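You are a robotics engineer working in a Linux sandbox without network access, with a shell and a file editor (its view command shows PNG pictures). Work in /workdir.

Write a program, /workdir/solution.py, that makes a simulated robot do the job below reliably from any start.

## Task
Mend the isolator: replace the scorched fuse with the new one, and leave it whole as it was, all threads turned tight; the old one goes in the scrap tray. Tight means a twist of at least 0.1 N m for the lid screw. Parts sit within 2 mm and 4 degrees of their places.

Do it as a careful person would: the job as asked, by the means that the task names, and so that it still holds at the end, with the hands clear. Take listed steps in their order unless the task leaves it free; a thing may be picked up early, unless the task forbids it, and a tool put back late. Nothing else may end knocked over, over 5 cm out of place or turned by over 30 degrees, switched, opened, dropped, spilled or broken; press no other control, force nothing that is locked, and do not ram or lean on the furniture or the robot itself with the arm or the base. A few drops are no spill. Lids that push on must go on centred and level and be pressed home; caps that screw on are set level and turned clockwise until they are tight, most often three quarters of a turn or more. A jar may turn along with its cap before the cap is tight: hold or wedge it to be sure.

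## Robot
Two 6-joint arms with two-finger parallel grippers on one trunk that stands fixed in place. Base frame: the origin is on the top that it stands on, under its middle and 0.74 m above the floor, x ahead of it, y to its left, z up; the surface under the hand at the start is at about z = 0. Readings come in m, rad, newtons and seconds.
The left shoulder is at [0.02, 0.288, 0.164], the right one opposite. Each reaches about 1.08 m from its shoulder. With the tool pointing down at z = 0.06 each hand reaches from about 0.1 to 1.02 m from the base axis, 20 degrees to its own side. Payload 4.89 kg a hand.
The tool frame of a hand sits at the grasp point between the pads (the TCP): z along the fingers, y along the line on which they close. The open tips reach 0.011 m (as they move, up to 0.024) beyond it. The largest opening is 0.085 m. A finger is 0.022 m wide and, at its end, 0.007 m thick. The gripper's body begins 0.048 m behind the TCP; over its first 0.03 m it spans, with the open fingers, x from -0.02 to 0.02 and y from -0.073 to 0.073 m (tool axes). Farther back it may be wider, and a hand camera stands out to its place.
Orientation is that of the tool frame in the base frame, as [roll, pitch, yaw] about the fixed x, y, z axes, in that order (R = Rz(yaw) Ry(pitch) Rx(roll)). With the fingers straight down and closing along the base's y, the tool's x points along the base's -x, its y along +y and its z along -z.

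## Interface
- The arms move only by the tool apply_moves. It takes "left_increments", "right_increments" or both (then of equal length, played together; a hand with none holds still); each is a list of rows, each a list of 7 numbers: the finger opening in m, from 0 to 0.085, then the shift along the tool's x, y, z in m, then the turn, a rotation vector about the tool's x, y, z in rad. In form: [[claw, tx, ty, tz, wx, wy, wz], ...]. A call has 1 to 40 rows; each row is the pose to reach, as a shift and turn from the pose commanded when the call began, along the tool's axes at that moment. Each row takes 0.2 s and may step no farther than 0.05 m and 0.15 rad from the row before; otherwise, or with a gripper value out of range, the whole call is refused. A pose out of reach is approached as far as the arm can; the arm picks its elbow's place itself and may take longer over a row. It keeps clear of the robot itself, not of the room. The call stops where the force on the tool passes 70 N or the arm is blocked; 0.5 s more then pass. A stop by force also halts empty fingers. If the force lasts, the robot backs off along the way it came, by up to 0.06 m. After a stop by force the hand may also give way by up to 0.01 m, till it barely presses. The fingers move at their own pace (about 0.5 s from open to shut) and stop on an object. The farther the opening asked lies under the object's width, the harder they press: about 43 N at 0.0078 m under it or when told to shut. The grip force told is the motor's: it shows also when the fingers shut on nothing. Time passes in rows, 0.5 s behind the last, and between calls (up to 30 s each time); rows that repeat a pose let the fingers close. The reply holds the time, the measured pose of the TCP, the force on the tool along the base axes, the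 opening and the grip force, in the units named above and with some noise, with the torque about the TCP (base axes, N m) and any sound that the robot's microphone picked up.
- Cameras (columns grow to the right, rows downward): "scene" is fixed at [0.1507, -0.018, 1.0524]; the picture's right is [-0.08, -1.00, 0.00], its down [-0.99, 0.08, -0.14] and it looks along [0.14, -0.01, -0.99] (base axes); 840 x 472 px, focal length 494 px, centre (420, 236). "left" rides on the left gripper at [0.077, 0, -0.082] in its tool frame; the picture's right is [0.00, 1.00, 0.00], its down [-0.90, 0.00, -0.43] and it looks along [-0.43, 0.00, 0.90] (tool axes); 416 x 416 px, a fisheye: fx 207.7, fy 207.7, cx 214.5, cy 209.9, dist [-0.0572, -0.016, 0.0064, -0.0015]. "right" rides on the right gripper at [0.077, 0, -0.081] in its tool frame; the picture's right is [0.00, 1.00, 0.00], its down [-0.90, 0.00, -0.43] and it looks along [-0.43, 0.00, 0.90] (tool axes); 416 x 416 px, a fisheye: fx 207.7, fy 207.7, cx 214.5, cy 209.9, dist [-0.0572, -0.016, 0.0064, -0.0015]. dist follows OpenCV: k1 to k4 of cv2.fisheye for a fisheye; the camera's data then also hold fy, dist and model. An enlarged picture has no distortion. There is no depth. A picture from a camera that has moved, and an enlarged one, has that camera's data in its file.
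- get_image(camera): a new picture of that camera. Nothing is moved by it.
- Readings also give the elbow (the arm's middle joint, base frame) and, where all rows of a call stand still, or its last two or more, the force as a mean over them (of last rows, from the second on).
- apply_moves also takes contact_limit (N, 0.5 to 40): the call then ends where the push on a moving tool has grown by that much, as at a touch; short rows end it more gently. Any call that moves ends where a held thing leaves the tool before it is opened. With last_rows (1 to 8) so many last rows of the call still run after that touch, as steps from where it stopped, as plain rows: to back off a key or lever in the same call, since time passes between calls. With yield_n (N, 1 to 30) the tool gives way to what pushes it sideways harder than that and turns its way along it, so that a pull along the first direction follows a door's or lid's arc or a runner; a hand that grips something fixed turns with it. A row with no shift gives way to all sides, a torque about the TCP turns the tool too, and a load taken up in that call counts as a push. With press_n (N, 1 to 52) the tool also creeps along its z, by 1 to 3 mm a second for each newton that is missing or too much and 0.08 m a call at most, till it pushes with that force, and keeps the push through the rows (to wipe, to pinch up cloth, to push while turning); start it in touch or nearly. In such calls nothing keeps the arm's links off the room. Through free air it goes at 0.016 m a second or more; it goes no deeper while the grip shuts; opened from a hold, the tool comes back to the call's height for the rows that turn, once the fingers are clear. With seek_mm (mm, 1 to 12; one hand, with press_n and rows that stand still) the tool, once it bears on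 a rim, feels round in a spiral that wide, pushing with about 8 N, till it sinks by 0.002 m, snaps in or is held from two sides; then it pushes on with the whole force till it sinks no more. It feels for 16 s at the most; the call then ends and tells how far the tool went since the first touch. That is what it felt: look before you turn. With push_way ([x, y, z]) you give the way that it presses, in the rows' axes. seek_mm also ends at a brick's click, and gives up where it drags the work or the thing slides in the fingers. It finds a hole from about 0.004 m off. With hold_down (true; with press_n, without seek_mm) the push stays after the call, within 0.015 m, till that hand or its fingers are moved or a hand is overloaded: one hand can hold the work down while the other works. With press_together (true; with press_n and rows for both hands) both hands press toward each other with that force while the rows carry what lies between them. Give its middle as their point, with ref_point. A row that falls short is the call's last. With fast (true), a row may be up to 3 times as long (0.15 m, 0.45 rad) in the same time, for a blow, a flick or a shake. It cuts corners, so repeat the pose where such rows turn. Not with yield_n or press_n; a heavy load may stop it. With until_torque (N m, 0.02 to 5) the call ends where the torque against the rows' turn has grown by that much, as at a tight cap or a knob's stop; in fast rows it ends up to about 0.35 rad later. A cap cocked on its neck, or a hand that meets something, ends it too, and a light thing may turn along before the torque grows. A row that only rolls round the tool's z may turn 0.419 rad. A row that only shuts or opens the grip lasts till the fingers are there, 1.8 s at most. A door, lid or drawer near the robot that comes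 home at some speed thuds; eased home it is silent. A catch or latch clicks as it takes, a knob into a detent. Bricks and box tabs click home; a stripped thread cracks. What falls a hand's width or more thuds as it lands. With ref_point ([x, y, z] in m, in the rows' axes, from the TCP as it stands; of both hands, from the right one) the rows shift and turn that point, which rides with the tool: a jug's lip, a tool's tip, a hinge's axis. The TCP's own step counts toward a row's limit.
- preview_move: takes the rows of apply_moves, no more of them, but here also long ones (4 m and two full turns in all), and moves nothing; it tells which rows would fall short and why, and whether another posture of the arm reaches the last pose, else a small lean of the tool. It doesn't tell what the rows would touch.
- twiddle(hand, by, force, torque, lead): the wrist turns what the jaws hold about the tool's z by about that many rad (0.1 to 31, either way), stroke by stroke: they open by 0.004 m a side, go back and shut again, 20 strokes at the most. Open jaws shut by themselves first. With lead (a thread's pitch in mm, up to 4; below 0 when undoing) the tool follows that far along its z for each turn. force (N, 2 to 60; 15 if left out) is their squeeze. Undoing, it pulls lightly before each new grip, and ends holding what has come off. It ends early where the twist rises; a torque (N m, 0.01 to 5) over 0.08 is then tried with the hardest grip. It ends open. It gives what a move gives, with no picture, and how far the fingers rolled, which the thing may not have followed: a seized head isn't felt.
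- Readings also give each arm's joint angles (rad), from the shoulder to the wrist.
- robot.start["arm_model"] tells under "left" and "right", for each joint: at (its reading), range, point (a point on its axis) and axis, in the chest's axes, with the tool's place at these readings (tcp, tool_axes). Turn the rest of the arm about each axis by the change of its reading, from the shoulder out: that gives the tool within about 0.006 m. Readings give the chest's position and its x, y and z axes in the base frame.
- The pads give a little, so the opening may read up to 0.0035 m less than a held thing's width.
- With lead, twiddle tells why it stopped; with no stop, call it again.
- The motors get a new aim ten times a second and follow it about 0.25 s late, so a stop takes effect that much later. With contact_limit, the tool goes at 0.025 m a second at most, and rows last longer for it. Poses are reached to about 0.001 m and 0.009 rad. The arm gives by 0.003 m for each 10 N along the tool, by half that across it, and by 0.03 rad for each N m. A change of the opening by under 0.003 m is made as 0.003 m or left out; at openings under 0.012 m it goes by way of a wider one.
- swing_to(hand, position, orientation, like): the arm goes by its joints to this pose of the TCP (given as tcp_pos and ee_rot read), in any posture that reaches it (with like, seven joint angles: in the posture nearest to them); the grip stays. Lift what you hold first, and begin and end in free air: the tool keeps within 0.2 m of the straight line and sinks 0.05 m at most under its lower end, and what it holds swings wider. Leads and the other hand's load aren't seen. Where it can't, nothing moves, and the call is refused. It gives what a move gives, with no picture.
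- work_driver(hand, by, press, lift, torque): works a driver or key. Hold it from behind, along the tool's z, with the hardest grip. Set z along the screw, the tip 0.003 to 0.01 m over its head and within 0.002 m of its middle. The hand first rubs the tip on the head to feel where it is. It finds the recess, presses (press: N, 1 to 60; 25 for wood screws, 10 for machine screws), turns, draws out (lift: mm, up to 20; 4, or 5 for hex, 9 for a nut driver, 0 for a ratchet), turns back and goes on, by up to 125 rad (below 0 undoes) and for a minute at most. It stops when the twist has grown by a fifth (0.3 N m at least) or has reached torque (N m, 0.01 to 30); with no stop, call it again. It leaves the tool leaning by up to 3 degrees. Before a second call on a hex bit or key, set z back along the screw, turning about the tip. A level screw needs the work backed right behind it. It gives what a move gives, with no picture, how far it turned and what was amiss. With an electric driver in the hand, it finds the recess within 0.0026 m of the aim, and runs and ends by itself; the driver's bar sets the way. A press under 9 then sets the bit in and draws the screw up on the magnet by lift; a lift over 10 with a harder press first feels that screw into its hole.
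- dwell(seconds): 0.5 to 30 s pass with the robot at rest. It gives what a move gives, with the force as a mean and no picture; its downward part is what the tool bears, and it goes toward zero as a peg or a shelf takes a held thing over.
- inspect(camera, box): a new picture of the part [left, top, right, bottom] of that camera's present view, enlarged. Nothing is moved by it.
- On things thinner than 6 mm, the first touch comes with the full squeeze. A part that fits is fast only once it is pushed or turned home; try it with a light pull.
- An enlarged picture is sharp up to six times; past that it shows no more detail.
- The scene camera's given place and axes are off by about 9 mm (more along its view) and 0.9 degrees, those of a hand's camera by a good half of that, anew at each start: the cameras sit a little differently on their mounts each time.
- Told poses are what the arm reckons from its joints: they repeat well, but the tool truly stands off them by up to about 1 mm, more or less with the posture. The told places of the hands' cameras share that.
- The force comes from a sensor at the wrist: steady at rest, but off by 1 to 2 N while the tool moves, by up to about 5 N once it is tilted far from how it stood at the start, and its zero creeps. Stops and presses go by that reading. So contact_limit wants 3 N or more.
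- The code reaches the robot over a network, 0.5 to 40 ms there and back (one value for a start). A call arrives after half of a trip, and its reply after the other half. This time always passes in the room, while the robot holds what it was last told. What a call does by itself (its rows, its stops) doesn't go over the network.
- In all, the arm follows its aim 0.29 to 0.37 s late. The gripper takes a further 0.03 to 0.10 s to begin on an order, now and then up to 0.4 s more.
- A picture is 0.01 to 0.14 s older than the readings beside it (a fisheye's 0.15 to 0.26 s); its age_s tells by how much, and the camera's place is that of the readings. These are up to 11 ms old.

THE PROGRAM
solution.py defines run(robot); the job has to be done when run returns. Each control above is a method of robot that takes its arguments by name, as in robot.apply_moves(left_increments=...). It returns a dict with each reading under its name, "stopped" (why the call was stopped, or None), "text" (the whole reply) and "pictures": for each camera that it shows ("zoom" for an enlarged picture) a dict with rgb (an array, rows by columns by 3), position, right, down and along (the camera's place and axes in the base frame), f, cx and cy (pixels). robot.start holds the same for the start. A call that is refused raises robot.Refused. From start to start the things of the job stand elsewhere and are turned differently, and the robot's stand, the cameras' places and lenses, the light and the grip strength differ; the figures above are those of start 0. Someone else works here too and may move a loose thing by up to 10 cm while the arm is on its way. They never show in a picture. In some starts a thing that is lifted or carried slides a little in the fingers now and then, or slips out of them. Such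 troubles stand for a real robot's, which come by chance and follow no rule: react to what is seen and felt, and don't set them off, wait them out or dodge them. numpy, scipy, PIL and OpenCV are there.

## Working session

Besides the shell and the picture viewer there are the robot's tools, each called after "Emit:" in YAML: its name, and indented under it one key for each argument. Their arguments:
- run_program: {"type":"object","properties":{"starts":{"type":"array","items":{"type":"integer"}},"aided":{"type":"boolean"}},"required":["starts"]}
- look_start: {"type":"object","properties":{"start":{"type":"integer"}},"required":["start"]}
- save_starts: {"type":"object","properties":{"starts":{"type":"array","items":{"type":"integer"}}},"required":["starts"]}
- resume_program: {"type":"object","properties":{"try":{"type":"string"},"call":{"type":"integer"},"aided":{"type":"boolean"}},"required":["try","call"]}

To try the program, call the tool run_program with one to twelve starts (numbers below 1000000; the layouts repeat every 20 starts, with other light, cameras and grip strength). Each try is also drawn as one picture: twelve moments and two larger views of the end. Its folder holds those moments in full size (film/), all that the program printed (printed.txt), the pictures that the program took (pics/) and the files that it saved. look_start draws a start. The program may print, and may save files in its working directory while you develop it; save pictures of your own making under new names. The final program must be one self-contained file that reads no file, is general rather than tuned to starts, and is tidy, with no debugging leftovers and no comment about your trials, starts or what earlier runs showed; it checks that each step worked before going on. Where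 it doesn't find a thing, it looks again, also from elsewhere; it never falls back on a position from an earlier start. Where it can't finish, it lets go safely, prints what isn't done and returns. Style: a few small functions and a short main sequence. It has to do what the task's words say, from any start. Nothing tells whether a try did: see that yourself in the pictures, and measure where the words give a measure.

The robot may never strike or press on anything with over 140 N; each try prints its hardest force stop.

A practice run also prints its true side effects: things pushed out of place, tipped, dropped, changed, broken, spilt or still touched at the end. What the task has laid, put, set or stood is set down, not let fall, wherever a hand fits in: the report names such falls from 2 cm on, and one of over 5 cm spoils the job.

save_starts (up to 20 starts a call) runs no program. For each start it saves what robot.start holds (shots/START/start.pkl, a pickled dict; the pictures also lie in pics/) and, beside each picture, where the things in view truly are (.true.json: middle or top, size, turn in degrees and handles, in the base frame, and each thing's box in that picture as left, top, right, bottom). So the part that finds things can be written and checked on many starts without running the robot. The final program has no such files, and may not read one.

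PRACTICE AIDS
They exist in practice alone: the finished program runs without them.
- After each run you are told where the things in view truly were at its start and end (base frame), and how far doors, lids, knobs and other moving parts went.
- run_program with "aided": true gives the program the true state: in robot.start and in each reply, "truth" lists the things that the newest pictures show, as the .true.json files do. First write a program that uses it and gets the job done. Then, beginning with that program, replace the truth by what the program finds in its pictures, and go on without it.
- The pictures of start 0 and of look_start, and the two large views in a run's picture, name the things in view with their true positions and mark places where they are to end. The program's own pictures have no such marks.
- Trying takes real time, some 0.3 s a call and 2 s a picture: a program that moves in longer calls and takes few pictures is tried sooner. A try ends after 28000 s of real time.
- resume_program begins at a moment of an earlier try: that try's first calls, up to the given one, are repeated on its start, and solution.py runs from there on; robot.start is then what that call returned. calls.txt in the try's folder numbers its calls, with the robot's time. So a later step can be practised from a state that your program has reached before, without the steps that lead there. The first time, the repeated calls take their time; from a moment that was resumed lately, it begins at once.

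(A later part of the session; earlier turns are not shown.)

```bash
cd /workdir; sed -n 1000,1474p solution.py
```

```text
    if z < 0.006:
        hand.jaws(0)
        if abs(hand.gap - part.width(grip)) < 0.003:
            hand.load, hand.hold = part, at(x, 0, z) @ inv(grip)
            return True
        hand.jaws(part.opening(grip))
    hand.slide(hand.pose @ at(z=-0.06))
    return False


def grasp(bench, part):
    """Find a part and close the right hand on it."""
    hand, tried = bench.right, []
    for _ in range(6):
        hand.claw = part.opening(part.grips[0])
        place = visit(bench, part, lambda place: place @ best_grip(bench, part, place, tried) @ at(z=-0.11))
        grip = min(part.grips, key=lambda grip: norm(rotvec(inv(hand.pose) @ place @ grip)))
        if pinch(bench, part, grip):
            return hand.note_look()
        tried.append(place @ grip)
    raise Failed(f'the {part.name} could not be gripped')


def release(bench):
    """Let go of the load where it rests, and rise."""
    hand = bench.right
    part, hand.load = hand.load, None
    hand.jaws(part.opening(inv(hand.hold)))
    hand.slide(hand.pose @ at(z=-0.07), step=0.02)


def hold_down(bench):
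    """Press the isolator on the bench with the left hand's fingertips: on the lid's handle, else on a screw's boss."""
    hand, box = bench.left, bench.where[BOX]
    bosses = [box @ at(yaw=end) @ at(-SCREW_X, 0, 0.052) for end in (0, np.pi)]
    options = []
    for place in [box @ at(-0.035, 0, 0.072)] if LID in bench.fitted else bosses:
        for yaw in np.arange(-3, 4) * 0.4:
            pose = place @ down(0, 0, 0, yaw, -0.6) @ at(-0.011, 0, -0.024)
            options.append((0.3 * abs(yaw), [pose, raised(pose, 0.017) @ at(z=-0.1)], pose))
    goal = bench.choose(hand, options, [BOX, *bench.fitted])
    hand.jaws(0)
    bench.travel(hand, raised(goal, 0.017) @ at(z=-0.1))
    hand.slide(raised(goal, 0.017))
    touched = hand.touch(raised(goal, 0.005), 5) or hand.touch(raised(goal, -0.008), 5, 0.0009)
    if not touched or hand.pose[2, 3] > goal[2, 3] + 0.005:
        raise Failed('the isolator could not be held down')
    hand.press(45, hold_down=True)


def withdraw_left(bench):
    hand = bench.left
    hand.slide(raised(hand.pose, 0.03), step=0.01)
    hand.slide(hand.pose @ at(z=-0.1))
    bench.travel(hand, REST['left'])


def pull_free(bench, clear):
    """Pull the load clear: the lid must come without the isolator, which is held down for other parts that resist."""
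    hand, part = bench.right, bench.right.load
    inside = apart(hand.held, bench.where[BOX] @ part.home) < 0.02
    if part is LID and inside:
        return all(hand.slide(raised(clear, rise), step=0.002, rest=3) and hand.weight < hand.tare + 6
                   for rise in (0, 0.009, 0.018, 0.027))
    if not hand.touch(clear, 7):
        return True
    if inside:
        hold_down(bench)
    free = hand.slide(clear, step=0.002, rest=3)
    if inside:
        withdraw_left(bench)
    return free


def lift(bench):
    """Raise the load; one that stays is let go."""
    hand, part = bench.right, bench.right.load
    start, clear = hand.pose, raised(hand.pose, 0.018)
    if not pull_free(bench, clear):
        hand.touch(start, 20)
        if part is not LID and norm((hand.held - bench.where[BOX] @ part.home)[:3, 3]) < 0.005:
            bench.fitted.add(part)
            bench.fallen = None
        release(bench)
        raise Failed(f'the {part.name} does not come out')
    bench.fitted.discard(part)
    bench.fallen = None
    hand.slide(raised(clear, 0.065 if part is DRIVER else 0.035), step=0.02)


def take(bench, part):
    grasp(bench, part)
    lift(bench)


def lower(bench, place, lead=0.01, ready=lambda: True):
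    """Bring the load over a place and, if it is ready, down until it touches; gives how far above the place it is."""
    hand = bench.right
    bench.travel(hand, raised(place, lead + 0.05) @ inv(hand.hold))
    hand.gauge()
    if not hand.touch(raised(place, lead + 0.008) @ inv(hand.hold), 5, 0.003):
        hand.settle(raised(place, lead + 0.004) @ inv(hand.hold), hand.hold[:3, 3])
        if ready():
            hand.touch(raised(place, -0.008) @ inv(hand.hold), 4)
    return hand.held[2, 3] - place[2, 3]


def bare_ground(bench):
    """For each point of the mat, how far it is from anything but the load."""
    free = bench.free
    for part, place in bench.where.items():
        if part is not bench.right.load:
            ground = GRID.reshape(-1, 3) + UP * carry(place, part.middle)[2]
            free = np.minimum(free, box_distance(ground, place @ at(*part.middle), part.half).reshape(free.shape))
    return np.float32(free)


def free_place(bench):
    """A bare place on the mat for the load: near the isolator, reached by a low way, and fit to take it from again."""
    hand, part, grip = bench.right, bench.right.load, inv(bench.right.hold)
    attitude, free, options = best_attitude(part, grip), bare_ground(bench), []
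    footprint = np.array([(x, y, 0) for x in np.linspace(-1, 1, 13) for y in np.linspace(-1, 1, 7)]) * part.half
    onward = [other for other in part.grips if from_above(other) and from_above(attitude @ other)]
    onward.sort(key=lambda other: plain(part, grip) * norm(rotvec(inv(grip) @ other)))
    grips = [grip, *onward[:1]]
    for turn in (0, 0.6, -0.6, 1.6, -1.6, 3.1):
        turned = at(yaw=heading(hand.pose) - heading(attitude @ grip) + turn) @ attitude
        poses = spread(GRID[36:136:4, 12:228:4].reshape(-1, 3) + turned[:3, 3], [turned])
        room = on_map(free, placed(poses, footprint + part.middle)).min(axis=1)
        from_box = norm(poses[:, :2, 3] - bench.where[BOX][:2, 3], axis=1)
        cost = 2 * from_box - 15 * np.minimum(room, 0.045) + 0.1 * abs(turn)
        options += [(cost[k], [poses[k] @ grip @ at(z=-back) for grip in grips for back in (0, 0.11)], poses[k])
                    for k in np.argsort(cost)[:240:3] if room[k] > 0.02]
    places = bench.ranked(hand, options)[:40]
    for place in places:
        way = bench.best_way(hand, hand.pose, raised(place, 0.06) @ grip)
        if way.room > 0.005 and max(row[2, 3] for row in way.rows) < 0.18:
            return place
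    return places[0]


def park(bench):
    """Set the load down on the mat."""
    hand = bench.right
    for _ in range(3):
        place = free_place(bench)
        if lower(bench, place) < 0.01:
            bench.where[hand.load] = place
            return release(bench)
        hand.slide(raised(hand.pose, 0.04))
        bench.free[norm(GRID - place[:3, 3], axis=2) < 0.06] = 0
    raise Failed(f'the {hand.load.name} could not be set down')


def screw_heads(hand, lid):
    """For each screw of the lid: a close picture, and the pose of its head when it hangs in a lid at that pose."""
    heads = [lid @ at(end * SCREW_X, 0, 0.0115) for end in (1, -1)]
    return [(hand.zoom(carry(head, post(0.012, (-0.004, 0.008)))), head) for head in heads]


def still_hangs(before, after, likeness):
    """Whether a screw's head looks as it did, and not raised."""
    (old, old_head), (new, head) = before, after
    same, risen = (cv2.matchTemplate(new.flattened(raised(head, rise), half), old.flattened(old_head, 0.007),
                                     cv2.TM_CCOEFF_NORMED).max() for rise, half in ((0, 0.008), (0.004, 0.01)))
    return same > max(risen, likeness)


def enter_screws(hand, place):
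    """Dip the lid until both screws sink into their bosses; one that misses is pushed up and leans to its hole."""
    for attempt, nudge in enumerate(NUDGES[:2] + NUDGES + NUDGES[:2]):
        over, dipped = (at(*nudge, height) @ place @ inv(hand.hold) for height in (0.018, 0.0098))
        hand.settle(over, hand.hold[:3, 3])
        before = screw_heads(hand, hand.held)
        hand.touch(dipped, 5)
        after = screw_heads(hand, hand.held)
        if all(still_hangs(*views, 0.96 - 0.003 * attempt) for views in zip(before, after)):
            hand.dipped = hand.held, after
            return True
        hand.touch(over, 7)
    return False


def screws_stand(hand, place):
    """Whether both screws are still in their bosses, where they stop sinking shortly before the lid is home."""
    lid, before = hand.dipped
    sunk = raised(lid, max(hand.held[2, 3], place[2, 3] + 0.0035) - lid[2, 3])
    for (old, old_head), (new, head) in zip(before, screw_heads(hand, sunk)):
        views = new.flattened(head, 0.014), old.flattened(old_head, 0.007)
        match = cv2.matchTemplate(*(cv2.GaussianBlur(view, (0, 0), 12) for view in views), cv2.TM_CCOEFF_NORMED)
        if norm(np.array(cv2.minMaxLoc(match)[3]) / len(match) - 0.5) > 0.25:
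            return False
    return True


def push_home(hand, place):
    """Press the load ever harder until it snaps in, or rub it round until it sinks in; False if it is not home."""
    part = hand.load
    for force, radius in ((8, 0), (20, 0.001), (32, 0.0015), (44, 0.002), (52, 0.0025)):
        if part.snaps or not radius:
            hand.press(force)
        else:
            middle = raised(place, hand.held[2, 3] - place[2, 3]) @ inv(hand.hold)
            hand.press(8, [at(*point) @ middle for point in post(radius, [0])[::3].repeat(2, axis=0)] + [middle] * 3)
        height = hand.held[2, 3] - place[2, 3]
        if part is LID and not screws_stand(hand, place):
            return False
        if height > part.lead - 0.003 or ('snap' in hand.heard if part.snaps else height < 0.0012):
            break
    return -0.006 < height < 0.002 and ('snap' in hand.heard or not part.snaps)


def seat(bench):
    """Press the load home in the isolator; if it does not go home, lift it out again."""
    hand, part = bench.right, bench.right.load
    place = bench.where[BOX] @ part.home
    if part is NEW_FUSE:
        place = best_place(bench, [place, place @ at(yaw=np.pi)], [BOX])
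    hand.heard = ''
    height = lower(bench, place, part.lead, lambda: part is not LID or enter_screws(hand, place))
    entered = (height < 0.008 and screws_stand(hand, place)) if part is LID else height < part.lead + 0.002
    if entered and height > -0.005 and push_home(hand, place):
        bench.fitted.add(part)
        note(bench, BOX, bench.where[BOX])
        return True
    bench.where[part], bench.fallen = hand.held, part
    hand.slide(raised(hand.pose, 0.001))
    lift(bench)
    return False


# ---------------------------------------------------------------- the screwdriver

def set_way(bench, inward):
    """Push the driver's bar over with a left finger: its green end in to drive in, its red end to drive out."""
    right, left = bench.right, bench.left
    places = {facing: at(0.3, -0.1, 0.135, facing * np.pi / 2) for facing in (1, -1)}
    facing, shown = min(places.items(), key=lambda item: carry(item[1] @ inv(right.hold), WRIST)[:2].sum())
    bench.travel(right, shown @ inv(right.hold))
    right.gauge()
    right.slide(shown @ inv(right.hold))
    astride = down(0.3, -0.1, 0.232, -np.pi / 2, -1.0) @ at(z=-0.005)
    left.claw = 0.085
    bench.travel(left, astride @ at(z=-0.15))
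    left.slide(astride @ at(z=-0.06))
    if not left.touch(astride, 5, 0.004):
        left.touch(at(x=facing * (0.023 if inward else -0.023)) @ astride, 9)
        left.slide(astride)
    left.slide(astride @ at(z=-0.15))
    bench.travel(left, REST['left'])


def find_tip(bench, part, point):
    """Feel and see where the bit's tip is, at a point on top of a part, and measure the part from the same place."""
    hand = bench.right

    def upright(pose):
        if part is BLOCK:
            return pose @ at(*point)
        return best_place(bench, [at(*carry(pose, point), yaw) for yaw in np.arange(12) * np.pi / 6])
    place = upright(visit(bench, part, lambda pose: raised(upright(pose), 0.03) @ inv(hand.hold)))
    hand.gauge()
    hand.slide(raised(place, 0.01) @ inv(hand.hold))
    if not hand.touch(raised(place, -0.01) @ inv(hand.hold), 3.5):
        raise Failed(f'the bit does not meet the {part.name}')
    hand.hold = hand.hold @ at(z=place[2, 3] - hand.held[2, 3])
    hand.slide(raised(hand.pose, 0.006), rest=1)
    picture = hand.zoom(carry(hand.held, post(0.015, (0, 0.02))))
    picture.cover(carry(hand.held, post(0.006, (0.045, 0.1))))
    seen = fit(picture, BIT, lambda n: hand.held @ at(z=0.19) @ spin(*n, 0) @ at(z=-0.19), np.full(2, 0.02), 0.004)
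    hand.hold = inv(hand.pose) @ seen
    sight(bench, part)


def run_screw(hand, screw, inward):
    """Press the bit on a screw, which runs the motor; True once the screw is tight, or free."""
    hand.slide(raised(hand.pose, 0.007))
    hand.slide(raised(screw, 0.012) @ inv(hand.hold), rest=1)
    hand.touch(screw @ inv(hand.hold), 3.5)
    heights, idle_twist = [hand.held[2, 3] - screw[2, 3]], hand.twist
    done, hand.heard = False, ''
    while not done and len(heights) < 16:
        engaged = heights[-1] < 0.0068 if inward else min(heights) < 0.0032
        astray = heights[-1] < -0.003 or apart(hand.held, screw) > 0.005
        if astray or (not engaged and len(heights) >= len(NUDGES)):
            break
        miss = (0, 0) if engaged else (screw - hand.held)[:2, 3] + NUDGES[len(heights)]
        hand.press(10 + 0.25 * len(heights), [at(*miss) @ hand.pose] * 3)
        heights.append(hand.held[2, 3] - screw[2, 3])
        if inward:
            done = heights[-1] < 0.0025 and ('click' in hand.heard or hand.twist > idle_twist + 0.5)
        else:
            steady = len(heights) > 3 and abs(heights[-1] - heights[-3]) < 0.0003
            done = steady and heights[-1] > min(0.0043, min(heights) + 0.002)
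    return done


def draw_out(hand, inward):
    """Take the push and then the twist off the bit, so that it doesn't bind in the screw, and lift it clear."""
    hand.slide(raised(hand.pose, 0.004))
    hand.slide(hand.held @ at(yaw=0.05 if inward else -0.05) @ inv(hand.hold))
    hand.slide(raised(hand.pose, LID_TOP + 0.027 - hand.held[2, 3]), step=0.005)


def stow_driver(bench):
    hand = bench.right
    for _ in range(3):
        find_tip(bench, BLOCK, (-0.02, 0, 0.07))
        block = bench.where[BLOCK]
        hand.settle(raised(block, 0.076) @ inv(hand.hold), hand.hold[:3, 3], 0.0005)
        hand.touch(raised(block, 0.007) @ inv(hand.hold), 8, 0.0037)
        if hand.held[2, 3] < 0.011:
            bench.where[DRIVER] = block @ DRIVER.home
            return release(bench)
        hand.slide(raised(block, 0.1) @ inv(hand.hold), step=0.01)
    raise Failed('the screwdriver does not go into its block')


def work_screws(bench, inward):
    """Tighten or undo both lid screws; undone, they stay in the lid's holes."""
    hand = bench.right
    take(bench, DRIVER)
    set_way(bench, inward)
    for end in (1, -1):
        for attempt in range(5):
            find_tip(bench, BOX, (end * 0.075, 0, LID_TOP))
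            screw = at(*carry(bench.where[BOX], (end * SCREW_X, 0, LID_TOP)), heading(hand.held))
            done = run_screw(hand, screw, inward)
            draw_out(hand, inward)
            if done:
                break
            if attempt == 1:
                set_way(bench, inward)
        else:
            raise Failed('a lid screw does not turn')
    stow_driver(bench)


# ---------------------------------------------------------------- mishaps

def scrapped(bench):
    x, y, z = carry(inv(bench.where[TRAY]) @ bench.where[OLD_FUSE], OLD_FUSE.middle)
    return abs(x) < 0.055 and abs(y) < 0.04 and z < 0.022


def free_hands(bench):
    """Put away what is still held, note what has fallen, and bring the left hand clear."""
    hand = bench.right
    hand.dwell(1)
    if hand.slipped:
        bench.fallen, bench.where[hand.load] = hand.load, hand.held
        bench.fitted.discard(hand.load)
    if hand.load and hand.load in (bench.fallen, *bench.fitted):
        release(bench)
    if apart(bench.left.pose, REST['left']) > 0.02:
        withdraw_left(bench)
    if hand.load is DRIVER:
        stow_driver(bench)
    elif hand.load:
        park(bench)


def retrieve(bench, part):
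    """Pick up a part that has fallen and set it down on the mat, again and again until it is upright."""
    if part is DRIVER:
        return seek(bench, DRIVER)
    tried = []
    for _ in range(6):
        bench.fallen = part
        place = find_fallen(bench, part)
        grip = best_grip(bench, part, place, tried)
        bench.travel(bench.right, place @ grip @ at(z=-0.11))
        if pinch(bench, part, grip):
            lift(bench)
            park(bench)
            if bench.where[part][2, 2] > 0.99:
                return
        else:
            tried.append(place @ grip)
    if part is not OLD_FUSE or not scrapped(bench):
        raise Failed(f'the fallen {part.name} could not be picked up')


def recover(bench):
    free_hands(bench)
    if bench.fallen:
        retrieve(bench, bench.fallen)
        bench.fallen = None


def stand_clear(bench):
    """Bring the right hand to rest; a load that could not be put away is set down where it is."""
    hand = bench.right
    if hand.load:
        hand.touch(raised(hand.pose, -hand.held[2, 3] - 0.01), 5, 0.003)
        release(bench)
    bench.travel(hand, REST['right'])


def succeeds(bench, action, *arguments):
    try:
        action(bench, *arguments)
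    except Exception as mishap:
        print(f'Mishap: {mishap}')
        return False
    return True


def perform(bench, *step):
    """Do a step; after a mishap, put things in order and try again. False if it can't be done."""
    return succeeds(bench, *step) or any(succeeds(bench, recover) and succeeds(bench, *step) for _ in range(4))


# ---------------------------------------------------------------- the job

def remove(bench, part):
    if part in bench.fitted:
        take(bench, part)
        park(bench)


def open_lid(bench):
    if LID in bench.fitted:
        work_screws(bench, inward=False)
        remove(bench, LID)


def scrap_old_fuse(bench):
    def inside(tray):
        return best_place(bench, [tray @ at(0, 0, 0.004, yaw) for yaw in np.arange(4) * np.pi / 2], [TRAY])
    if not scrapped(bench):
        take(bench, OLD_FUSE)
        place = inside(visit(bench, TRAY, lambda tray: raised(inside(tray), 0.13) @ inv(bench.right.hold)))
        if lower(bench, place) > 0.012:
            raise Failed('the scorched fuse does not reach the bottom of the tray')
        bench.where[OLD_FUSE] = place
        release(bench)


def install(bench, part):
    """Put a part in its place in the isolator; one that had to be taken at a slant is laid down and taken again."""
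    for _ in range(4):
        if part not in bench.fitted:
            visit(bench, BOX, lambda box: raised(box @ best_grip(bench, LID, box), 0.14))
            take(bench, part)
            if plain(part, inv(bench.right.hold)) and (seat(bench) or seat(bench)):
                release(bench)
            else:
                park(bench)
    if part not in bench.fitted:
        raise Failed(f'the {part.name} does not go home')


STEPS = (('find the things', get_ready),
         ('pull the plug', remove, PLUG),
         ('undo the screws and take the lid off', open_lid),
         ('take the guard off', remove, GUARD),
         ('put the scorched fuse in the scrap tray', scrap_old_fuse),
         ('press the new fuse in', install, NEW_FUSE),
         ('put the guard back', install, GUARD),
         ('put the lid back', install, LID),
         ('tighten the lid screws', work_screws, True),
         ('press the plug home', install, PLUG))


def run(robot):
    bench = Bench(robot)
    for index, (name, *step) in enumerate(STEPS):
        if not perform(bench, *step):
            print('Not done:', '; '.join(name for name, *_ in STEPS[index:]))
            break
    else:
        print('The isolator is mended.')
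    succeeds(bench, free_hands)
    succeeds(bench, stand_clear)
```

View /workdir/runs/065_start6126/film.png

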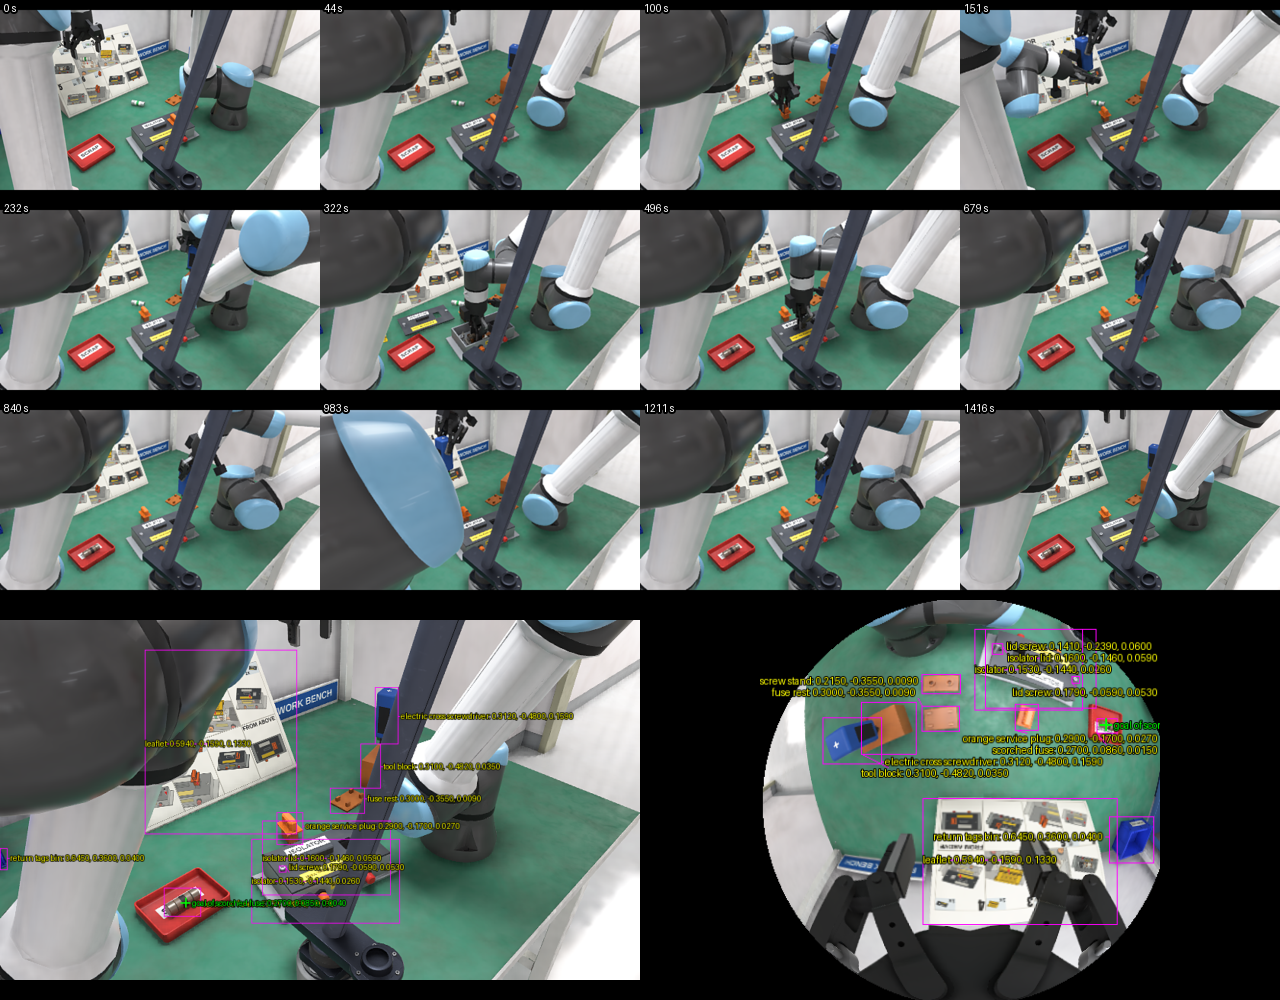

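```bash
cd /workdir; ls runs/065_start6126/pics | grep png | sed 's/.png//' | sort -n | tr '\n' ' '; echo; sed -n 340,440p runs/065_start6126/calls.txt | cut -c1-160; cat dev/m.py
```

```text
000_left 000_right 000_scene 006_right 009_right 011_right 015_zoom 018_zoom 020_zoom 023_zoom 025_right 028_right 030_right 033_zoom 041_zoom 062_zoom 075_zoom 084_zoom 090_zoom 105_zoom 106_zoom 110_zoom 111_zoom 127_zoom 128_zoom 133_zoom 134_zoom 149_zoom 150_zoom 155_zoom 156_zoom 162_zoom 163_zoom 168_zoom 169_zoom 180_zoom 188_zoom 196_zoom 205_zoom 213_zoom 217_zoom 228_zoom 236_zoom 253_zoom 255_zoom 266_zoom 268_zoom 276_zoom 280_zoom 293_zoom 295_zoom 303_zoom 307_zoom 319_zoom 321_zoom 328_zoom 332_zoom 341_zoom 342_zoom 344_zoom 345_zoom 351_zoom 352_zoom 354_zoom 355_zoom 357_zoom 358_zoom 360_zoom 361_zoom 363_zoom 364_zoom 373_zoom 381_zoom 382_zoom 384_zoom 385_zoom 392_zoom 393_zoom 395_zoom 396_zoom 402_zoom 403_zoom 405_zoom 406_zoom 408_zoom 409_zoom 411_zoom 412_zoom 418_zoom 426_zoom 431_zoom 444_zoom 445_zoom 449_zoom 450_zoom 461_zoom 462_zoom 466_zoom 467_zoom 477_zoom 490_zoom 491_zoom 495_zoom 496_zoom 505_zoom 506_zoom 510_zoom 511_zoom 521_zoom 522_zoom 526_zoom 527_zoom 537_zoom 538_zoom 542_zoom 543_zoom 551_zoom 559_zoom 564_zoom 577_zoom 578_zoom 582_zoom 583_zoom 592_zoom 593_zoom 597_zoom 598_zoom 608_zoom 620_zoom 621_zoom 625_zoom 626_zoom 636_zoom 637_zoom 641_zoom 642_zoom 651_zoom 652_zoom 656_zoom 657_zoom 667_zoom 668_zoom 672_zoom 673_zoom 683_zoom 691_zoom 696_zoom 709_zoom 710_zoom 714_zoom 715_zoom 724_zoom 725_zoom 729_zoom 730_zoom 739_zoom 752_zoom 753_zoom 757_zoom 758_zoom 767_zoom 768_zoom 772_zoom 773_zoom 782_zoom 783_zoom 788_zoom 789_zoom 799_zoom 800_zoom 804_zoom 805_zoom 814_zoom 822_zoom 828_zoom 840_zoom 841_zoom 845_zoom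 846_zoom 855_zoom 856_zoom 860_zoom 861_zoom 871_zoom 883_zoom 884_zoom 888_zoom 889_zoom 898_zoom 899_zoom 903_zoom 904_zoom 913_zoom 914_zoom 919_zoom 920_zoom 930_zoom 931_zoom 935_zoom 936_zoom 945_zoom 953_zoom 958_zoom 971_zoom 972_zoom 976_zoom 977_zoom 986_zoom 987_zoom 991_zoom 992_zoom 1001_zoom 1014_zoom 1015_zoom 1019_zoom 1020_zoom 1029_zoom 1030_zoom 1034_zoom 1035_zoom 1044_zoom 1045_zoom 1049_zoom 1050_zoom 1060_zoom 1061_zoom 1065_zoom 1066_zoom 
340 518.7 s inspect
341 520.5 s apply_moves
342 520.5 s inspect
343 520.6 s inspect
344 522.4 s apply_moves
345 523.4 s apply_moves
346 524.4 s apply_moves
347 525.5 s apply_moves
348 526.5 s apply_moves
349 526.5 s inspect
350 526.5 s inspect
351 528.1 s apply_moves
352 528.1 s inspect
353 528.2 s inspect
354 530.0 s apply_moves
355 531.0 s apply_moves
356 532.0 s apply_moves
357 533.1 s apply_moves
358 534.1 s apply_moves
359 534.1 s inspect
360 534.1 s inspect
361 535.8 s apply_moves
362 535.8 s inspect
363 535.8 s inspect
364 538.0 s apply_moves
365 538.0 s inspect
366 538.1 s inspect
367 540.1 s apply_moves
368 540.1 s inspect
369 540.1 s inspect
370 541.6 s apply_moves
371 543.0 s apply_moves
372 548.3 s apply_moves
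373 550.5 s apply_moves
374 550.5 s inspect
375 551.8 s apply_moves
376 552.8 s apply_moves
377 553.8 s apply_moves
378 554.8 s apply_moves
379 559.5 s apply_moves
380 560.5 s apply_moves
381 561.9 s apply_moves
382 561.9 s inspect
383 564.5 s apply_moves
384 566.0 s apply_moves
385 570.7 s apply_moves
386 572.5 s apply_moves
387 572.5 s inspect
388 573.5 s apply_moves
389 578.7 s apply_moves
390 580.1 s apply_moves
391 581.3 s apply_moves
392 585.2 s apply_moves
393 588.4 s apply_moves
394 589.2 s apply_moves
395 590.6 s apply_moves
396 595.3 s apply_moves
397 596.7 s apply_moves
398 600.5 s apply_moves
399 600.5 s inspect
400 600.6 s inspect
401 601.6 s apply_moves
402 603.7 s apply_moves
403 604.7 s apply_moves
404 604.7 s inspect
405 604.8 s inspect
406 605.6 s apply_moves
407 606.6 s apply_moves
408 608.2 s apply_moves
409 609.5 s apply_moves
410 610.7 s apply_moves
411 611.5 s apply_moves
412 612.3 s apply_moves
413 613.9 s apply_moves
414 615.4 s apply_moves
415 615.4 s inspect
416 615.5 s inspect
417 616.4 s apply_moves
418 618.5 s apply_moves
419 619.6 s apply_moves
420 619.6 s inspect
421 619.6 s inspect
422 620.5 s apply_moves
423 621.5 s apply_moves
424 623.2 s apply_moves
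425 624.4 s apply_moves
426 625.6 s apply_moves
427 626.4 s apply_moves
428 627.2 s apply_moves
429 629.2 s apply_moves
430 633.1 s apply_moves
431 633.1 s inspect
432 634.0 s apply_moves
433 638.7 s apply_moves
434 640.1 s apply_moves
435 641.3 s apply_moves
436 645.1 s apply_moves
437 648.4 s apply_moves
438 649.2 s apply_moves
439 650.6 s apply_moves
440 655.2 s apply_moves
import cv2,numpy as np,sys,glob
size,cols=int(sys.argv[1]),int(sys.argv[2]); ims=[]
for a in sys.argv[3:]:
    r,ks=a.split(':')
    for k in ks.split(','):
        im=cv2.resize(cv2.imread(glob.glob(f'/workdir/runs/{r}/pics/{int(k):03d}_*.png')[0]),(size,size),interpolation=cv2.INTER_AREA); cv2.putText(im,r[-4:]+' '+k,(5,20),0,0.6,(0,255,255),2); ims.append(im)
while len(ims)%cols: ims.append(0*ims[0])
cv2.imwrite('/workdir/pics/m.png',np.vstack([np.hstack(ims[i:i+cols]) for i in range(0,len(ims),cols)]))
```

```bash
cd /workdir/dev; python3 m.py 250 6 065_start6126:341,344,351,354,357,360,363,373,381,384,392,395,402,405,408,411,444,445,449,450,461,462,466,467; sed -n 305,372p ../runs/065_start6126/calls.txt | tr '\n' ';'
```

```text
305 481.1 s apply_moves;306 482.1 s apply_moves;307 483.1 s apply_moves;308 484.1 s apply_moves;309 485.1 s apply_moves;310 485.2 s inspect;311 485.2 s inspect;312 487.0 s apply_moves;313 487.0 s inspect;314 487.1 s inspect;315 488.8 s apply_moves;316 488.8 s inspect;317 488.8 s inspect;318 490.9 s apply_moves;319 490.9 s inspect;320 490.9 s inspect;321 495.4 s apply_moves;322 495.4 s inspect;323 495.4 s inspect;324 496.2 s apply_moves;325 499.5 s apply_moves;326 501.9 s apply_moves;327 504.1 s apply_moves;328 506.3 s apply_moves;329 507.1 s apply_moves;330 508.6 s apply_moves;331 508.6 s inspect;332 512.5 s apply_moves;333 513.6 s apply_moves;334 514.6 s apply_moves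;335 515.6 s apply_moves;336 516.6 s apply_moves;337 517.6 s apply_moves;338 518.6 s apply_moves;339 518.7 s inspect;340 518.7 s inspect;341 520.5 s apply_moves;342 520.5 s inspect;343 520.6 s inspect;344 522.4 s apply_moves;345 523.4 s apply_moves;346 524.4 s apply_moves;347 525.5 s apply_moves;348 526.5 s apply_moves;349 526.5 s inspect;350 526.5 s inspect;351 528.1 s apply_moves;352 528.1 s inspect;353 528.2 s inspect;354 530.0 s apply_moves;355 531.0 s apply_moves;356 532.0 s apply_moves;357 533.1 s apply_moves;358 534.1 s apply_moves;359 534.1 s inspect;360 534.1 s inspect;361 535.8 s apply_moves;362 535.8 s inspect;363 535.8 s inspect;364 538.0 s apply_moves;365 538.0 s inspect;366 538.1 s inspect;367 540.1 s apply_moves;368 540.1 s inspect;369 540.1 s inspect;370 541.6 s apply_moves;371 543.0 s apply_moves;372 548.3 s apply_moves;
```

View /workdir/pics/m.png

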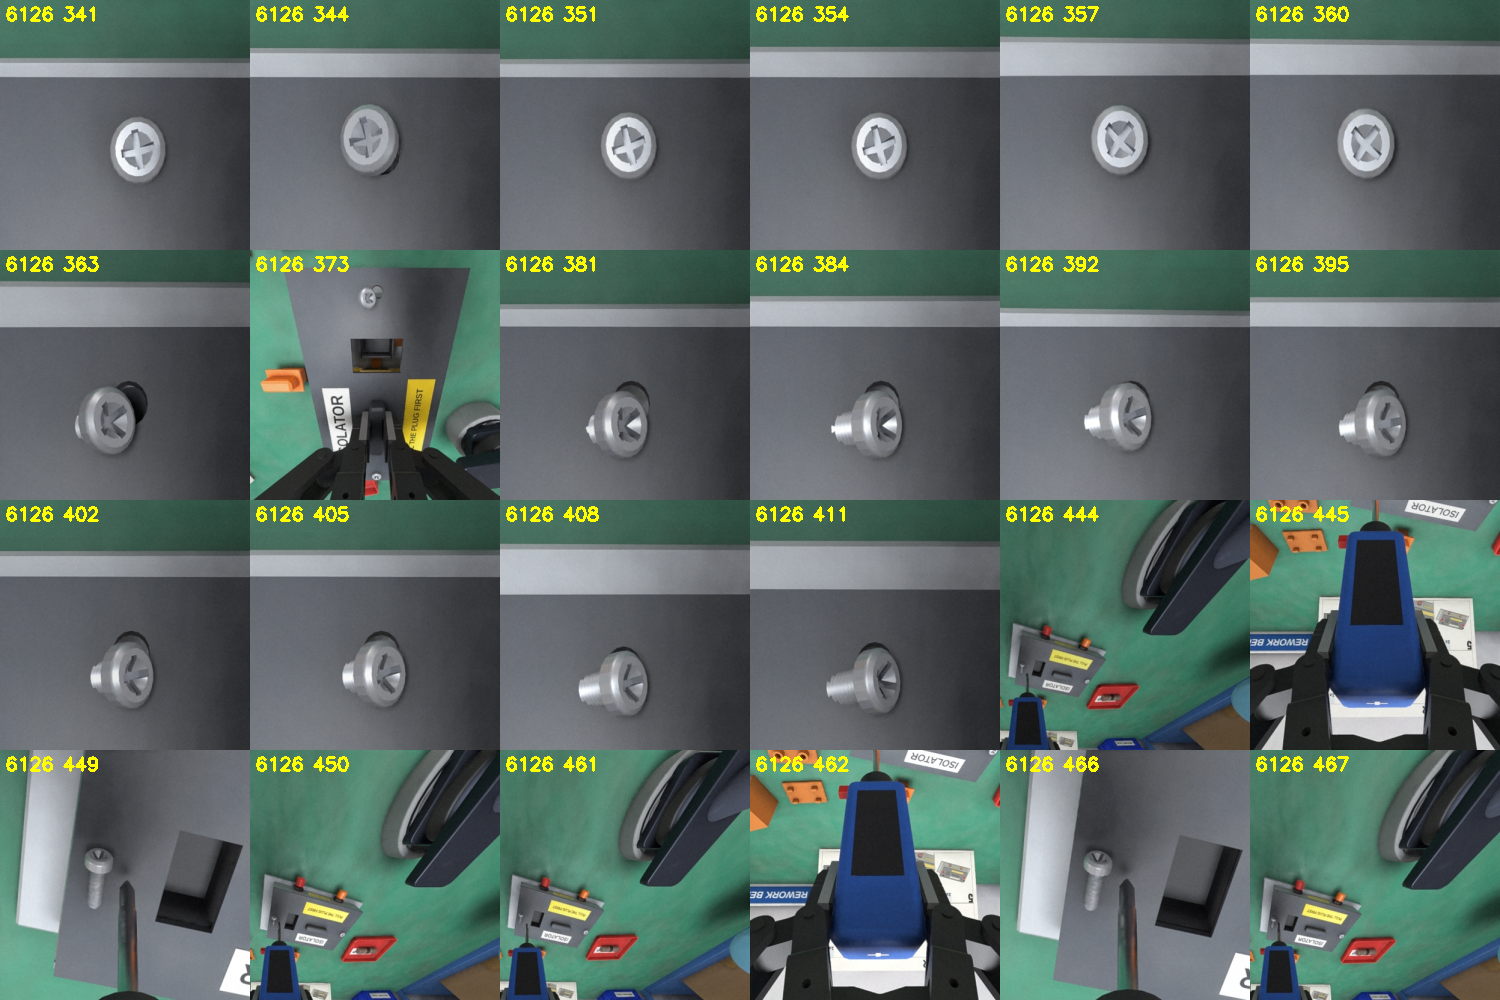

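```bash
cd /workdir/dev; cat mk.sh; cat t20.py; cat t18.py; cat t19.py 2>/dev/null; cat pc.sh; ls; ls ../runs | sed 's/_start.*//' | uniq -c | tail -20
```

```text
#!/bin/bash
# mk.sh test : src/*.py + t_common.py + test -> solution.py ; mk.sh alone : final (without #DEV lines)
cd /workdir/dev
if [ -z "$1" ]; then cat src/*.py | grep -v '#DEV' > ../solution.py; else cat src/*.py t_common.py t_res.py $1.py > ../solution.py; fi
python3 -m py_compile ../solution.py
RNG=[None]
_lower=lower
def lower(b,place,*a):
    if b.right.load is LID and a:
        g=RNG[0]; an,r=g.uniform(0,6.28),0.001*np.sqrt(g.uniform(0,1)); place[:2,3]+=r*np.cos(an),r*np.sin(an)
    return _lower(b,place,*a)
def main(robot):
    b=Bench(robot); h=b.right; RNG[0]=np.random.default_rng(int(abs(robot.start['right_tcp_pos'][0])*1e4))
    for name,*step in STEPS[:3]: perform(b,*step)
    for k in range(16):
        print('== cycle',k,SPY.n); n=SPY.n; LOG.clear()
        ok=perform(b,install,LID); h.wide()
        S=[(t['centre'][2],t['tilt']) for t in SPY.last if t['name'] in('lid screw','isolator lid')]
        print('@@',k,ok,SPY.n-n,S)
        if not ok or any(s[1]>50 for s in S): break
        if not perform(b,remove,LID): break
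    print('== end')
def main(robot):
    print(robot.start['text'][:1500].replace('\n',' | '))
    b=resumed(robot,0.); r=b.right; r.wide(); st(r,'now'); tshow('lid','isolator')
    r.zoom(carry(r.pose,post(0.1,(0.02,0.03))))
    robot.get_image(camera='scene'); tshow('lid','isolator')
def state(b):
    h=b.right; h.wide(); T=SPY.last
    S=[t for t in T if t['name']=='lid screw']; out=[]
    for s0 in S0:
        s=min(S,key=lambda t:norm(np.array(t['centre'])-s0)) if S else None
        out.append((*np.round((np.array(s['centre'])-s0)*1e3).astype(int).tolist(),s.get('tilt')) if s else None)
    return out
def main(robot):
    global S0
    b=Bench(robot); h=b.right; rng=np.random.default_rng(int(abs(robot.start['right_tcp_pos'][0])*1e4))
    for name,*step in STEPS[:2]: perform(b,*step)
    perform(b,work_screws,False)
    grasp(b,LID); h.wide(); S0=[np.array(t['centre']) for t in SPY.last if t['name']=='lid screw']
    home=h.held; lift(b)
    for k in range(40):
        v='ABCD'[k%4]
        a,r=rng.uniform(0,6.28),0.0012*np.sqrt(rng.uniform(0.2,1)); off=r*np.cos(a),r*np.sin(a)
        place=at(*off)@home@at(yaw=rng.normal(0,0.003))
        h.slide(raised(place,0.022)@inv(h.hold)); h.gauge()
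        if not enter_screws(h,place): print('@@ noenter'); continue
        s0=state(b); d0=(h.held-home)[:3,3]*1e3
        if v=='A': h.touch(raised(place,-0.008)@inv(h.hold),4)
        elif v=='B': h.press(8)
        elif v=='C': h.touch(raised(place,-0.001)@inv(h.hold),12,0.0006)
        elif v=='D': h.slide(raised(h.pose,-0.0095),0.001,rest=1,yield_n=2)
        r1=((h.held-home)[:3,3]*1e3).round(1),h.force,h.moment,state(b),bool(h.stopped)
        bad=any(s is None or max(abs(s[0]),abs(s[1]))>3 or s[3]>8 for s in r1[3])
        if not bad: h.press(8)
        r2=((h.held-home)[:3,3]*1e3).round(1),h.force,h.moment,state(b)
        print('@@',v,'BAD' if bad else 'ok',d0.round(1),s0,'|',*r1,'|',*r2)
        h.slide(raised(h.pose,0.022),0.003)
    print('== end')
for f in /workdir/runs/$1_*/out.txt; do echo "$(basename $(dirname $f))"; grep -E "@@|!!|weight ([6-9]|[1-9][0-9])" $f | grep -v -E "!! (tight|choose|short)" | tr -s ' ' | sed 's/, /,/g; s/ \[(0.059,0),(0.053,0),(0.053,0)\]//; s/@@ //; s/ True /:/; s/!! //; s/the lid does not come out/STUCK/' | cut -c1-70 | tr '\n' ';'; echo; done
c1.py
c2.py
dry.py
dryall.sh
e1.py
e10.py
e11.py
e12.py
e2.py
e3.py
e4.py
e5.py
e50.py
e51.py
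e52.py
e53.py
e54.py
e55.py
e56.py
e57.py
e58.py
e59.py
e6.py
e60.py
e7.py
e8.py
e9.py
ed.py
ends.py
f1.py
f2.py
f3.py
f4.py
final_058.py
final_065.py
g1.py
g2.py
g3.py
g4.py
g5.py
g6.py
g7.py
h1.py
h2.py
h3.py
kin.py
lib0.py
m.py
mk.sh
mont.py
p3.py
p4.py
pc.sh
plan.py
plan2.py
pq.sh
pr.sh
src
src_031
src_036
src_039
src_041
src_043
src_045b
src_050
src_057
src_065
st.py
surveys.pkl
t1.py
t10.py
t11.py
t12.py
t13.py
t14.py
t15.py
t16.py
t17.py
t17_tail.py
t18.py
t19.py
t2.py
t20.py
t3.py
t4.py
t5.py
t6.py
t7.py
t8.py
t9.py
t9b.py
t_common.py
t_drop.py
t_res.py
util.py
v1.py
v2.py
v3.py
v4.py
v5.py
v6.py
w1.py
w2.py
w3.py
w4.py
w5.py
w6.py
w7.py
x1.py
x2.py
x3.py
x4.py
x5.py
y1.py
y2.py
y3.py
y4.py
z1.py
z2.py
      1 046
      1 047
      1 048
     12 049
     12 050
      6 051
      1 052
      1 053
      1 054
      1 055
     12 056
      5 057
     12 058
      1 059
      1 060
      1 061
      6 062
      6 063
      6 064
     10 065
```

```bash
cd /workdir/dev; grep -n "DEV" src/*.py | cut -c1-220 | head -60; for r in ../runs/064_*; do echo $r; head -c 1500 $r/out.txt; done | head -80
```

```text
src/d_arm.py:63:        self.force = np.array(reply[self.name + '_ft_force']) #DEV
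src/d_arm.py:64:        self.moment = np.array(reply[self.name + '_moment']) #DEV
src/d_arm.py:145:        LOG[-1].update(kind='gauge', part=self.load.name, guess=self.pose @ self.bias @ self.hold) #DEV
src/d_arm.py:152:        print('   bias', part.name, (inv(self.pose) @ seen @ inv(self.hold))[:3, 3] * 1e3, round(agreement(picture, part.patches, seen), 2)) #DEV
src/d_arm.py:171:        p = poses[scores.argmax()]; print('   gauge', part.name, scores.round(2), np.r_[(inv(tool) @ p - self.hold)[[0, 2], 3] * 1e3, np.degrees(rotvec(inv(kept) @ p)[:2].sum())].round(1)) #DEV
src/e_bench.py:77:        if way.room < 0.005: print('!! tight', round(way.room, 3), goal[:3, 3]) #DEV
src/e_bench.py:81:            print('!! short', (hand.pose - goal)[:3, 3] * 1e3) #DEV
src/e_bench.py:94:        if len(order) and rooms[order[0]] < 0.01: print('!! choose', rooms[order[0]].round(3), options[order[0]][1][0][:3, 3]) #DEV
src/f_handle.py:36:    LOG[-1].update(kind='sight', part=mark.name, guess=guess, load=hand.load and hand.load.name, held=hand.held) #DEV
src/f_handle.py:38:    print('   sight', mark.name, (pose - guess)[:2, 3] * 1e3, np.round([np.degrees(wrap(heading(pose) - heading(guess))), search(picture, mark, pose[None])[0], agreement(picture, mark.patches, pose)], 
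src/f_handle.py:53:    print('   spot', mark.name, None if pose is None else (pose[:3, 3], np.degrees(heading(pose))), score) #DEV
src/f_handle.py:91:        LOG[-1].update(kind='fallen', part=part.name, last=bench.where[part], span=span) #DEV
src/f_handle.py:101:        print('   fallen', part.name, span, round(score, 2), pose[:3, 3], np.degrees([heading(pose), np.arccos(pose[2, 2])])); tshow(part.name.split()[-1]) #DEV
src/f_handle.py:128:        print('   cal', np.degrees(rotvec(mount)), mount[:3, 3] * 1e3, error) #DEV
src/f_handle.py:205:        st(hand, 'grasp') #DEV
src/f_handle.py:210:    print('!! pinch', part.name, round(z, 4), hand.gap) #DEV
src/f_handle.py:250:    st(hand, 'hold touch'); print('   ', (hand.pose - goal)[:3, 3] * 1e3) #DEV
src/f_handle.py:269:                   + 0 * (print('   weight', round(hand.weight - hand.tare, 1)) is None) #DEV
src/f_handle.py:309:        print('   settled', (hand.held - place)[:3, 3] * 1e3) #DEV
src/f_handle.py:312:    print('   touched', (hand.held - place)[:3, 3] * 1e3, hand.force) #DEV
src/f_handle.py:374:    print('   head', round(same, 3), round(risen, 3)); tshow('lid') #DEV
src/f_handle.py:385:        print('   dip', attempt, (hand.held - place)[:3, 3] * 1e3) #DEV
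src/f_handle.py:401:        print('   stand', (np.array(cv2.minMaxLoc(match)[3]) - len(match) / 2) / 10, round(match.max(), 2)) #DEV
src/f_handle.py:403:            print('!! astray'); tshow('lid') #DEV
src/f_handle.py:418:        print('   pressed', (hand.held - place)[:3, 3] * 1e3, hand.force) #DEV
src/g_driver.py:19:        st(left, 'bar') #DEV
src/g_driver.py:38:    print('   tip touch', (hand.held - place)[:3, 3] * 1e3) #DEV
src/g_driver.py:43:    LOG[-1].update(kind='tip', guess=hand.held) #DEV
src/g_driver.py:45:    print('   tip', (seen - hand.held)[:3, 3] * 1e3, round(agreement(picture, BIT, seen), 2)) #DEV
src/g_driver.py:57:    print('   touch', (hand.held - screw)[:3, 3] * 1e3) #DEV
src/g_driver.py:66:        print('   run', (hand.held - screw)[:3, 3] * 1e3, hand.force, hand.moment) #DEV
src/g_driver.py:89:        print('   stow', (hand.held - block)[:3, 3] * 1e3, hand.force) #DEV
src/h_job.py:69:        print('!! mishap', SPY.n, round(SPY.t), mishap); isinstance(mishap, Failed) or traceback.print_exc(file=sys.stdout) #DEV
src/h_job.py:134:        print('==', name, SPY.n, round(SPY.t)); tag(name) #DEV
../runs/064_start3230
   spot lid (array([ 0.2309, -0.0847,  0.046 ]), np.float64(-69.50000000000004)) 0.9753184696445996
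   spot screwdriver in its block (array([ 0.233, -0.46 ,  0.   ]), np.float64(70.99999999999999)) 0.9061463958454731
   cal [-0.6026 -0.5783 -0.2265] [ 2.4262  3.0393 -1.8317] 0.15694313524488734
   spot screwdriver in its block (array([ 0.239, -0.465,  0.   ]), np.float64(71.49999999999999)) 0.9253085556691414
   spot scrap tray (array([0.315, 0.136, 0.   ]), np.float64(92.5)) 0.9622910022735596
   spot new fuse (array([ 0.4438, -0.2564,  0.    ]), np.float64(82.5)) 0.8207986078979967
   sight lid [0.2119 0.3664] [-0.08  0.77  0.87]
grasp        [32 t61] r p[ 0.253  -0.1353  0.0878] F[0.  0.2 0.7] M[0.01 0.03 0.04] gap 0.0161
   bias plug [-0.1342  0.4175  0.761 ] 0.61
   [34 t62] stopped in row 4 (right hand): CONTACT
   [39 t75] stopped in row 11 (left hand): CONTACT
hold touch   [39 t75] l p[ 0.2247 -0.0525  0.0983] F[ 0.7  1.2 -0.1] M[-0.14  0.08 -0.1 ] gap 0.0
    [ 0.6966 -0.1786  0.2809]
   [41 t80] heard: pop
   gauge plug [0.88 0.81 0.79 0.79 0.76 0.56] [-0.  0.  0.]
   settled [ 0.7385 -0.8879 13.2009]
   [53 t102] stopped in row 10 (right hand): CONTACT
   touched [0.4235 0.3747 0.0007] [0.1 0.  0.8]
   sight screwdriver [0.3841 1.958 ] [-0.23  0.77  0.97]
grasp        [62 t120] r p[ 0.239  -0.4627  0.1994] F[ 0.4 -0.6  0.7] M[ 0.09  0.05 -0.03] gap 0.042
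   bias screwdriver [-0.2328 -0.0985  2.0962] 0.94
   gauge screwdriver [ 0.94  0.84  0.82 -0.07 -0.04  0.58] [ ../runs/064_start406
   spot lid (array([ 0.163, -0.152,  0.046]), np.float64(-102.00000000000001)) 0.9584772220846741
   spot screwdriver in its block (array([ 0.31 , -0.488,  0.   ]), np.float64(107.0)) 0.9158106969610491
   cal [ 0.2789 -0.0542  0.0817] [ 3.8785 -5.1893  6.4177] 0.18584927646767824
   spot screwdriver in its block (array([ 0.307, -0.478,  0.   ]), np.float64(106.49999999999997)) 0.9210113117810714
   spot scrap tray (array([0.267, 0.084, 0.   ]), np.float64(91.99999999999999)) 0.9624999761581421
   spot new fuse (array([ 0.3842, -0.2136,  0.    ]), np.float64(28.499999999999996)) 0.9148582289404856
   sight lid [-0.1091 -0.147 ] [-0.02  0.67  0.83]
grasp        [32 t61] r p[ 0.1493 -0.1924  0.0876] F[0.5 2.3 0.8] M[ 0.09 -0.01  0.02] gap 0.016
   bias plug [-0.6417  0.0736  0.8738] 0.58
   [34 t62] stopped in row 3 (right hand): CONTACT
   [40 t76] stopped in row 10 (left hand): CONTACT
hold touch   [40 t76] l p[ 0.1684 -0.1077  0.0977] F[ 1.3 -2.5  2.1] M[ 0.39  0.06 -0.12] gap 0.0
    [ 0.1619 -0.2723 -0.3191]
   [42 t82] heard: pop
   gauge plug [0.53 0.43 0.42 0.42 0.42 0.18] [ 0.  0. -0.]
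   settled [ 0.6193 -0.0502 13.7026]
   [55 t105] stopped in row 9 (right hand): CONTACT
   touched [ 0.1177  0.3531 -0.0998] [ 0.1 -0.5  0.9]
   sight screwdriver [3.4521 0.4923] [1.62 0.82 0.97]
grasp        [66 t124] r p[ 0.3092 -0.4783  0.1999] F[-0.1 -0.1  3.6] M[ 0.08  0.05 -0.02] gap 0.042
   bias screwdriver [ 0.6034 -0.3445  1.1642] 0.93
   gauge screwdriver [0.93 0.83 0.81 0.08../runs/064_start411
   spot lid (array([ 0.2372, -0.0993,  0.046 ]), np.float64(-58.00000000000004)) 0.977982330401599
   spot screwdriver in its block (array([ 0.264, -0.487,  0.   ]), np.float64(86.0)) 0.961724236051445
   cal [ 0.0529 -0.1571  0.221 ] [0.163  3.6997 7.0133] 0.15191847243312395
   spot screwdriver in its block (array([ 0.268, -0.484,  0.   ]), np.float64(88.0)) 0.9602401808455415
   spot scrap tray (array([0.318, 0.134, 0.   ]), np.float64(91.49999999999999)) 0.9632524847984314
   spot new fuse (array([ 0.4464, -0.3538,  0.    ]), np.float64(63.49999999999999)) 0.8822008253069039
   sight lid [0.2038 0.239 ] [-0.03  0.74  0.76]
grasp        [32 t61] r p[ 0.2681 -0.1429  0.0884] F[-1.4 -0.4  0.6] M[ 0.04 -0.09  0.02] gap 0.0159
   bias plug [-0.2658 -0.3229  1.0513] 0.62
   [34 t62] stopped in row 3 (right hand): CONTACT
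   [39 t75] stopped in row 11 (left hand): CONTACT
hold touch   [39 t75] l p[ 0.2242 -0.0681  0.0976] F[ 0.3 -0.3  1.6] M[ 0.03  0.05 -0.02] gap 0.0
    [ 0.273  -0.3776 -0.4191]
   [41 t80] heard: pop
   gauge plug [0.97 0.85 0.83 0.8  0.77 0.6 ] [-0. -0. -0.]
   settled [ 1.0767 -0.3622 13.9992]
   [53 t102] stopped in row 10 (right hand): CONTACT
   touched [ 0.2761 -0.6629 -0.1008] [ 0.2 -1.   0. ]
   sight screwdriver [3.426  1.3289] [1.45 0.75 0.97]
grasp        [65 t124] r p[ 0.2696 -0.4816  0.1996] F[ 0.9 -2.2 -0.5] M[ 0.31  0.15 -0.04] gap 0.042
   bias screwdriver [-0.2263 -0.1712  1.3367] 0.94
   gauge screwdriver [ 0.93  0.84  0.82 -0.05 -0.02  0.53../runs/064_start504
   spot lid (array([ 0.1786, -0.1676,  0.046 ]), np.float64(-103.00000000000004)) 0.9755814820167317
   spot screwdriver in its block (array([ 0.198, -0.508,  0.   ]), np.float64(93.49999999999999)) 0.857049428113152
   cal [ 0.1625  0.6804 -0.6015] [-1.7941  3.2669 -6.4471] 0.20224648113241983
   spot screwdriver in its block (array([ 0.201, -0.51 ,  0.   ]), np.float64(93.49999999999999)) 0.8629139538945626
   spot scrap tray (array([0.315, 0.081, 0.   ]), np.float64(93.49999999999999)) 0.9624999761581421
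   spot new fuse (array([ 0.3725, -0.2808,  0.    ]), np.float64(144.5)) 0.9015642283453429
   sight lid [-0.4307 -0.031 ] [-0.07  0.7   0.72]
grasp        [33 t64] r p[ 0.1647 -0.2141  0.0887] F[0.1 2.4 0.4] M[ 0.08 -0.04 -0.02] gap 0.016
   bias plug [-0.6496  0.2054  1.0095] 0.59
   [35 t66] stopped in row 3 (right hand): CONTACT
   [41 t79] stopped in row 10 (left hand): CONTACT
hold touch   [41 t79] l p[ 0.1849 -0.129   0.0976] F[ 0.4 -0.3  0.5] M[-0.05  0.05  0.  ] gap 0.0
    [ 0.3954 -0.0027 -0.4191]
```

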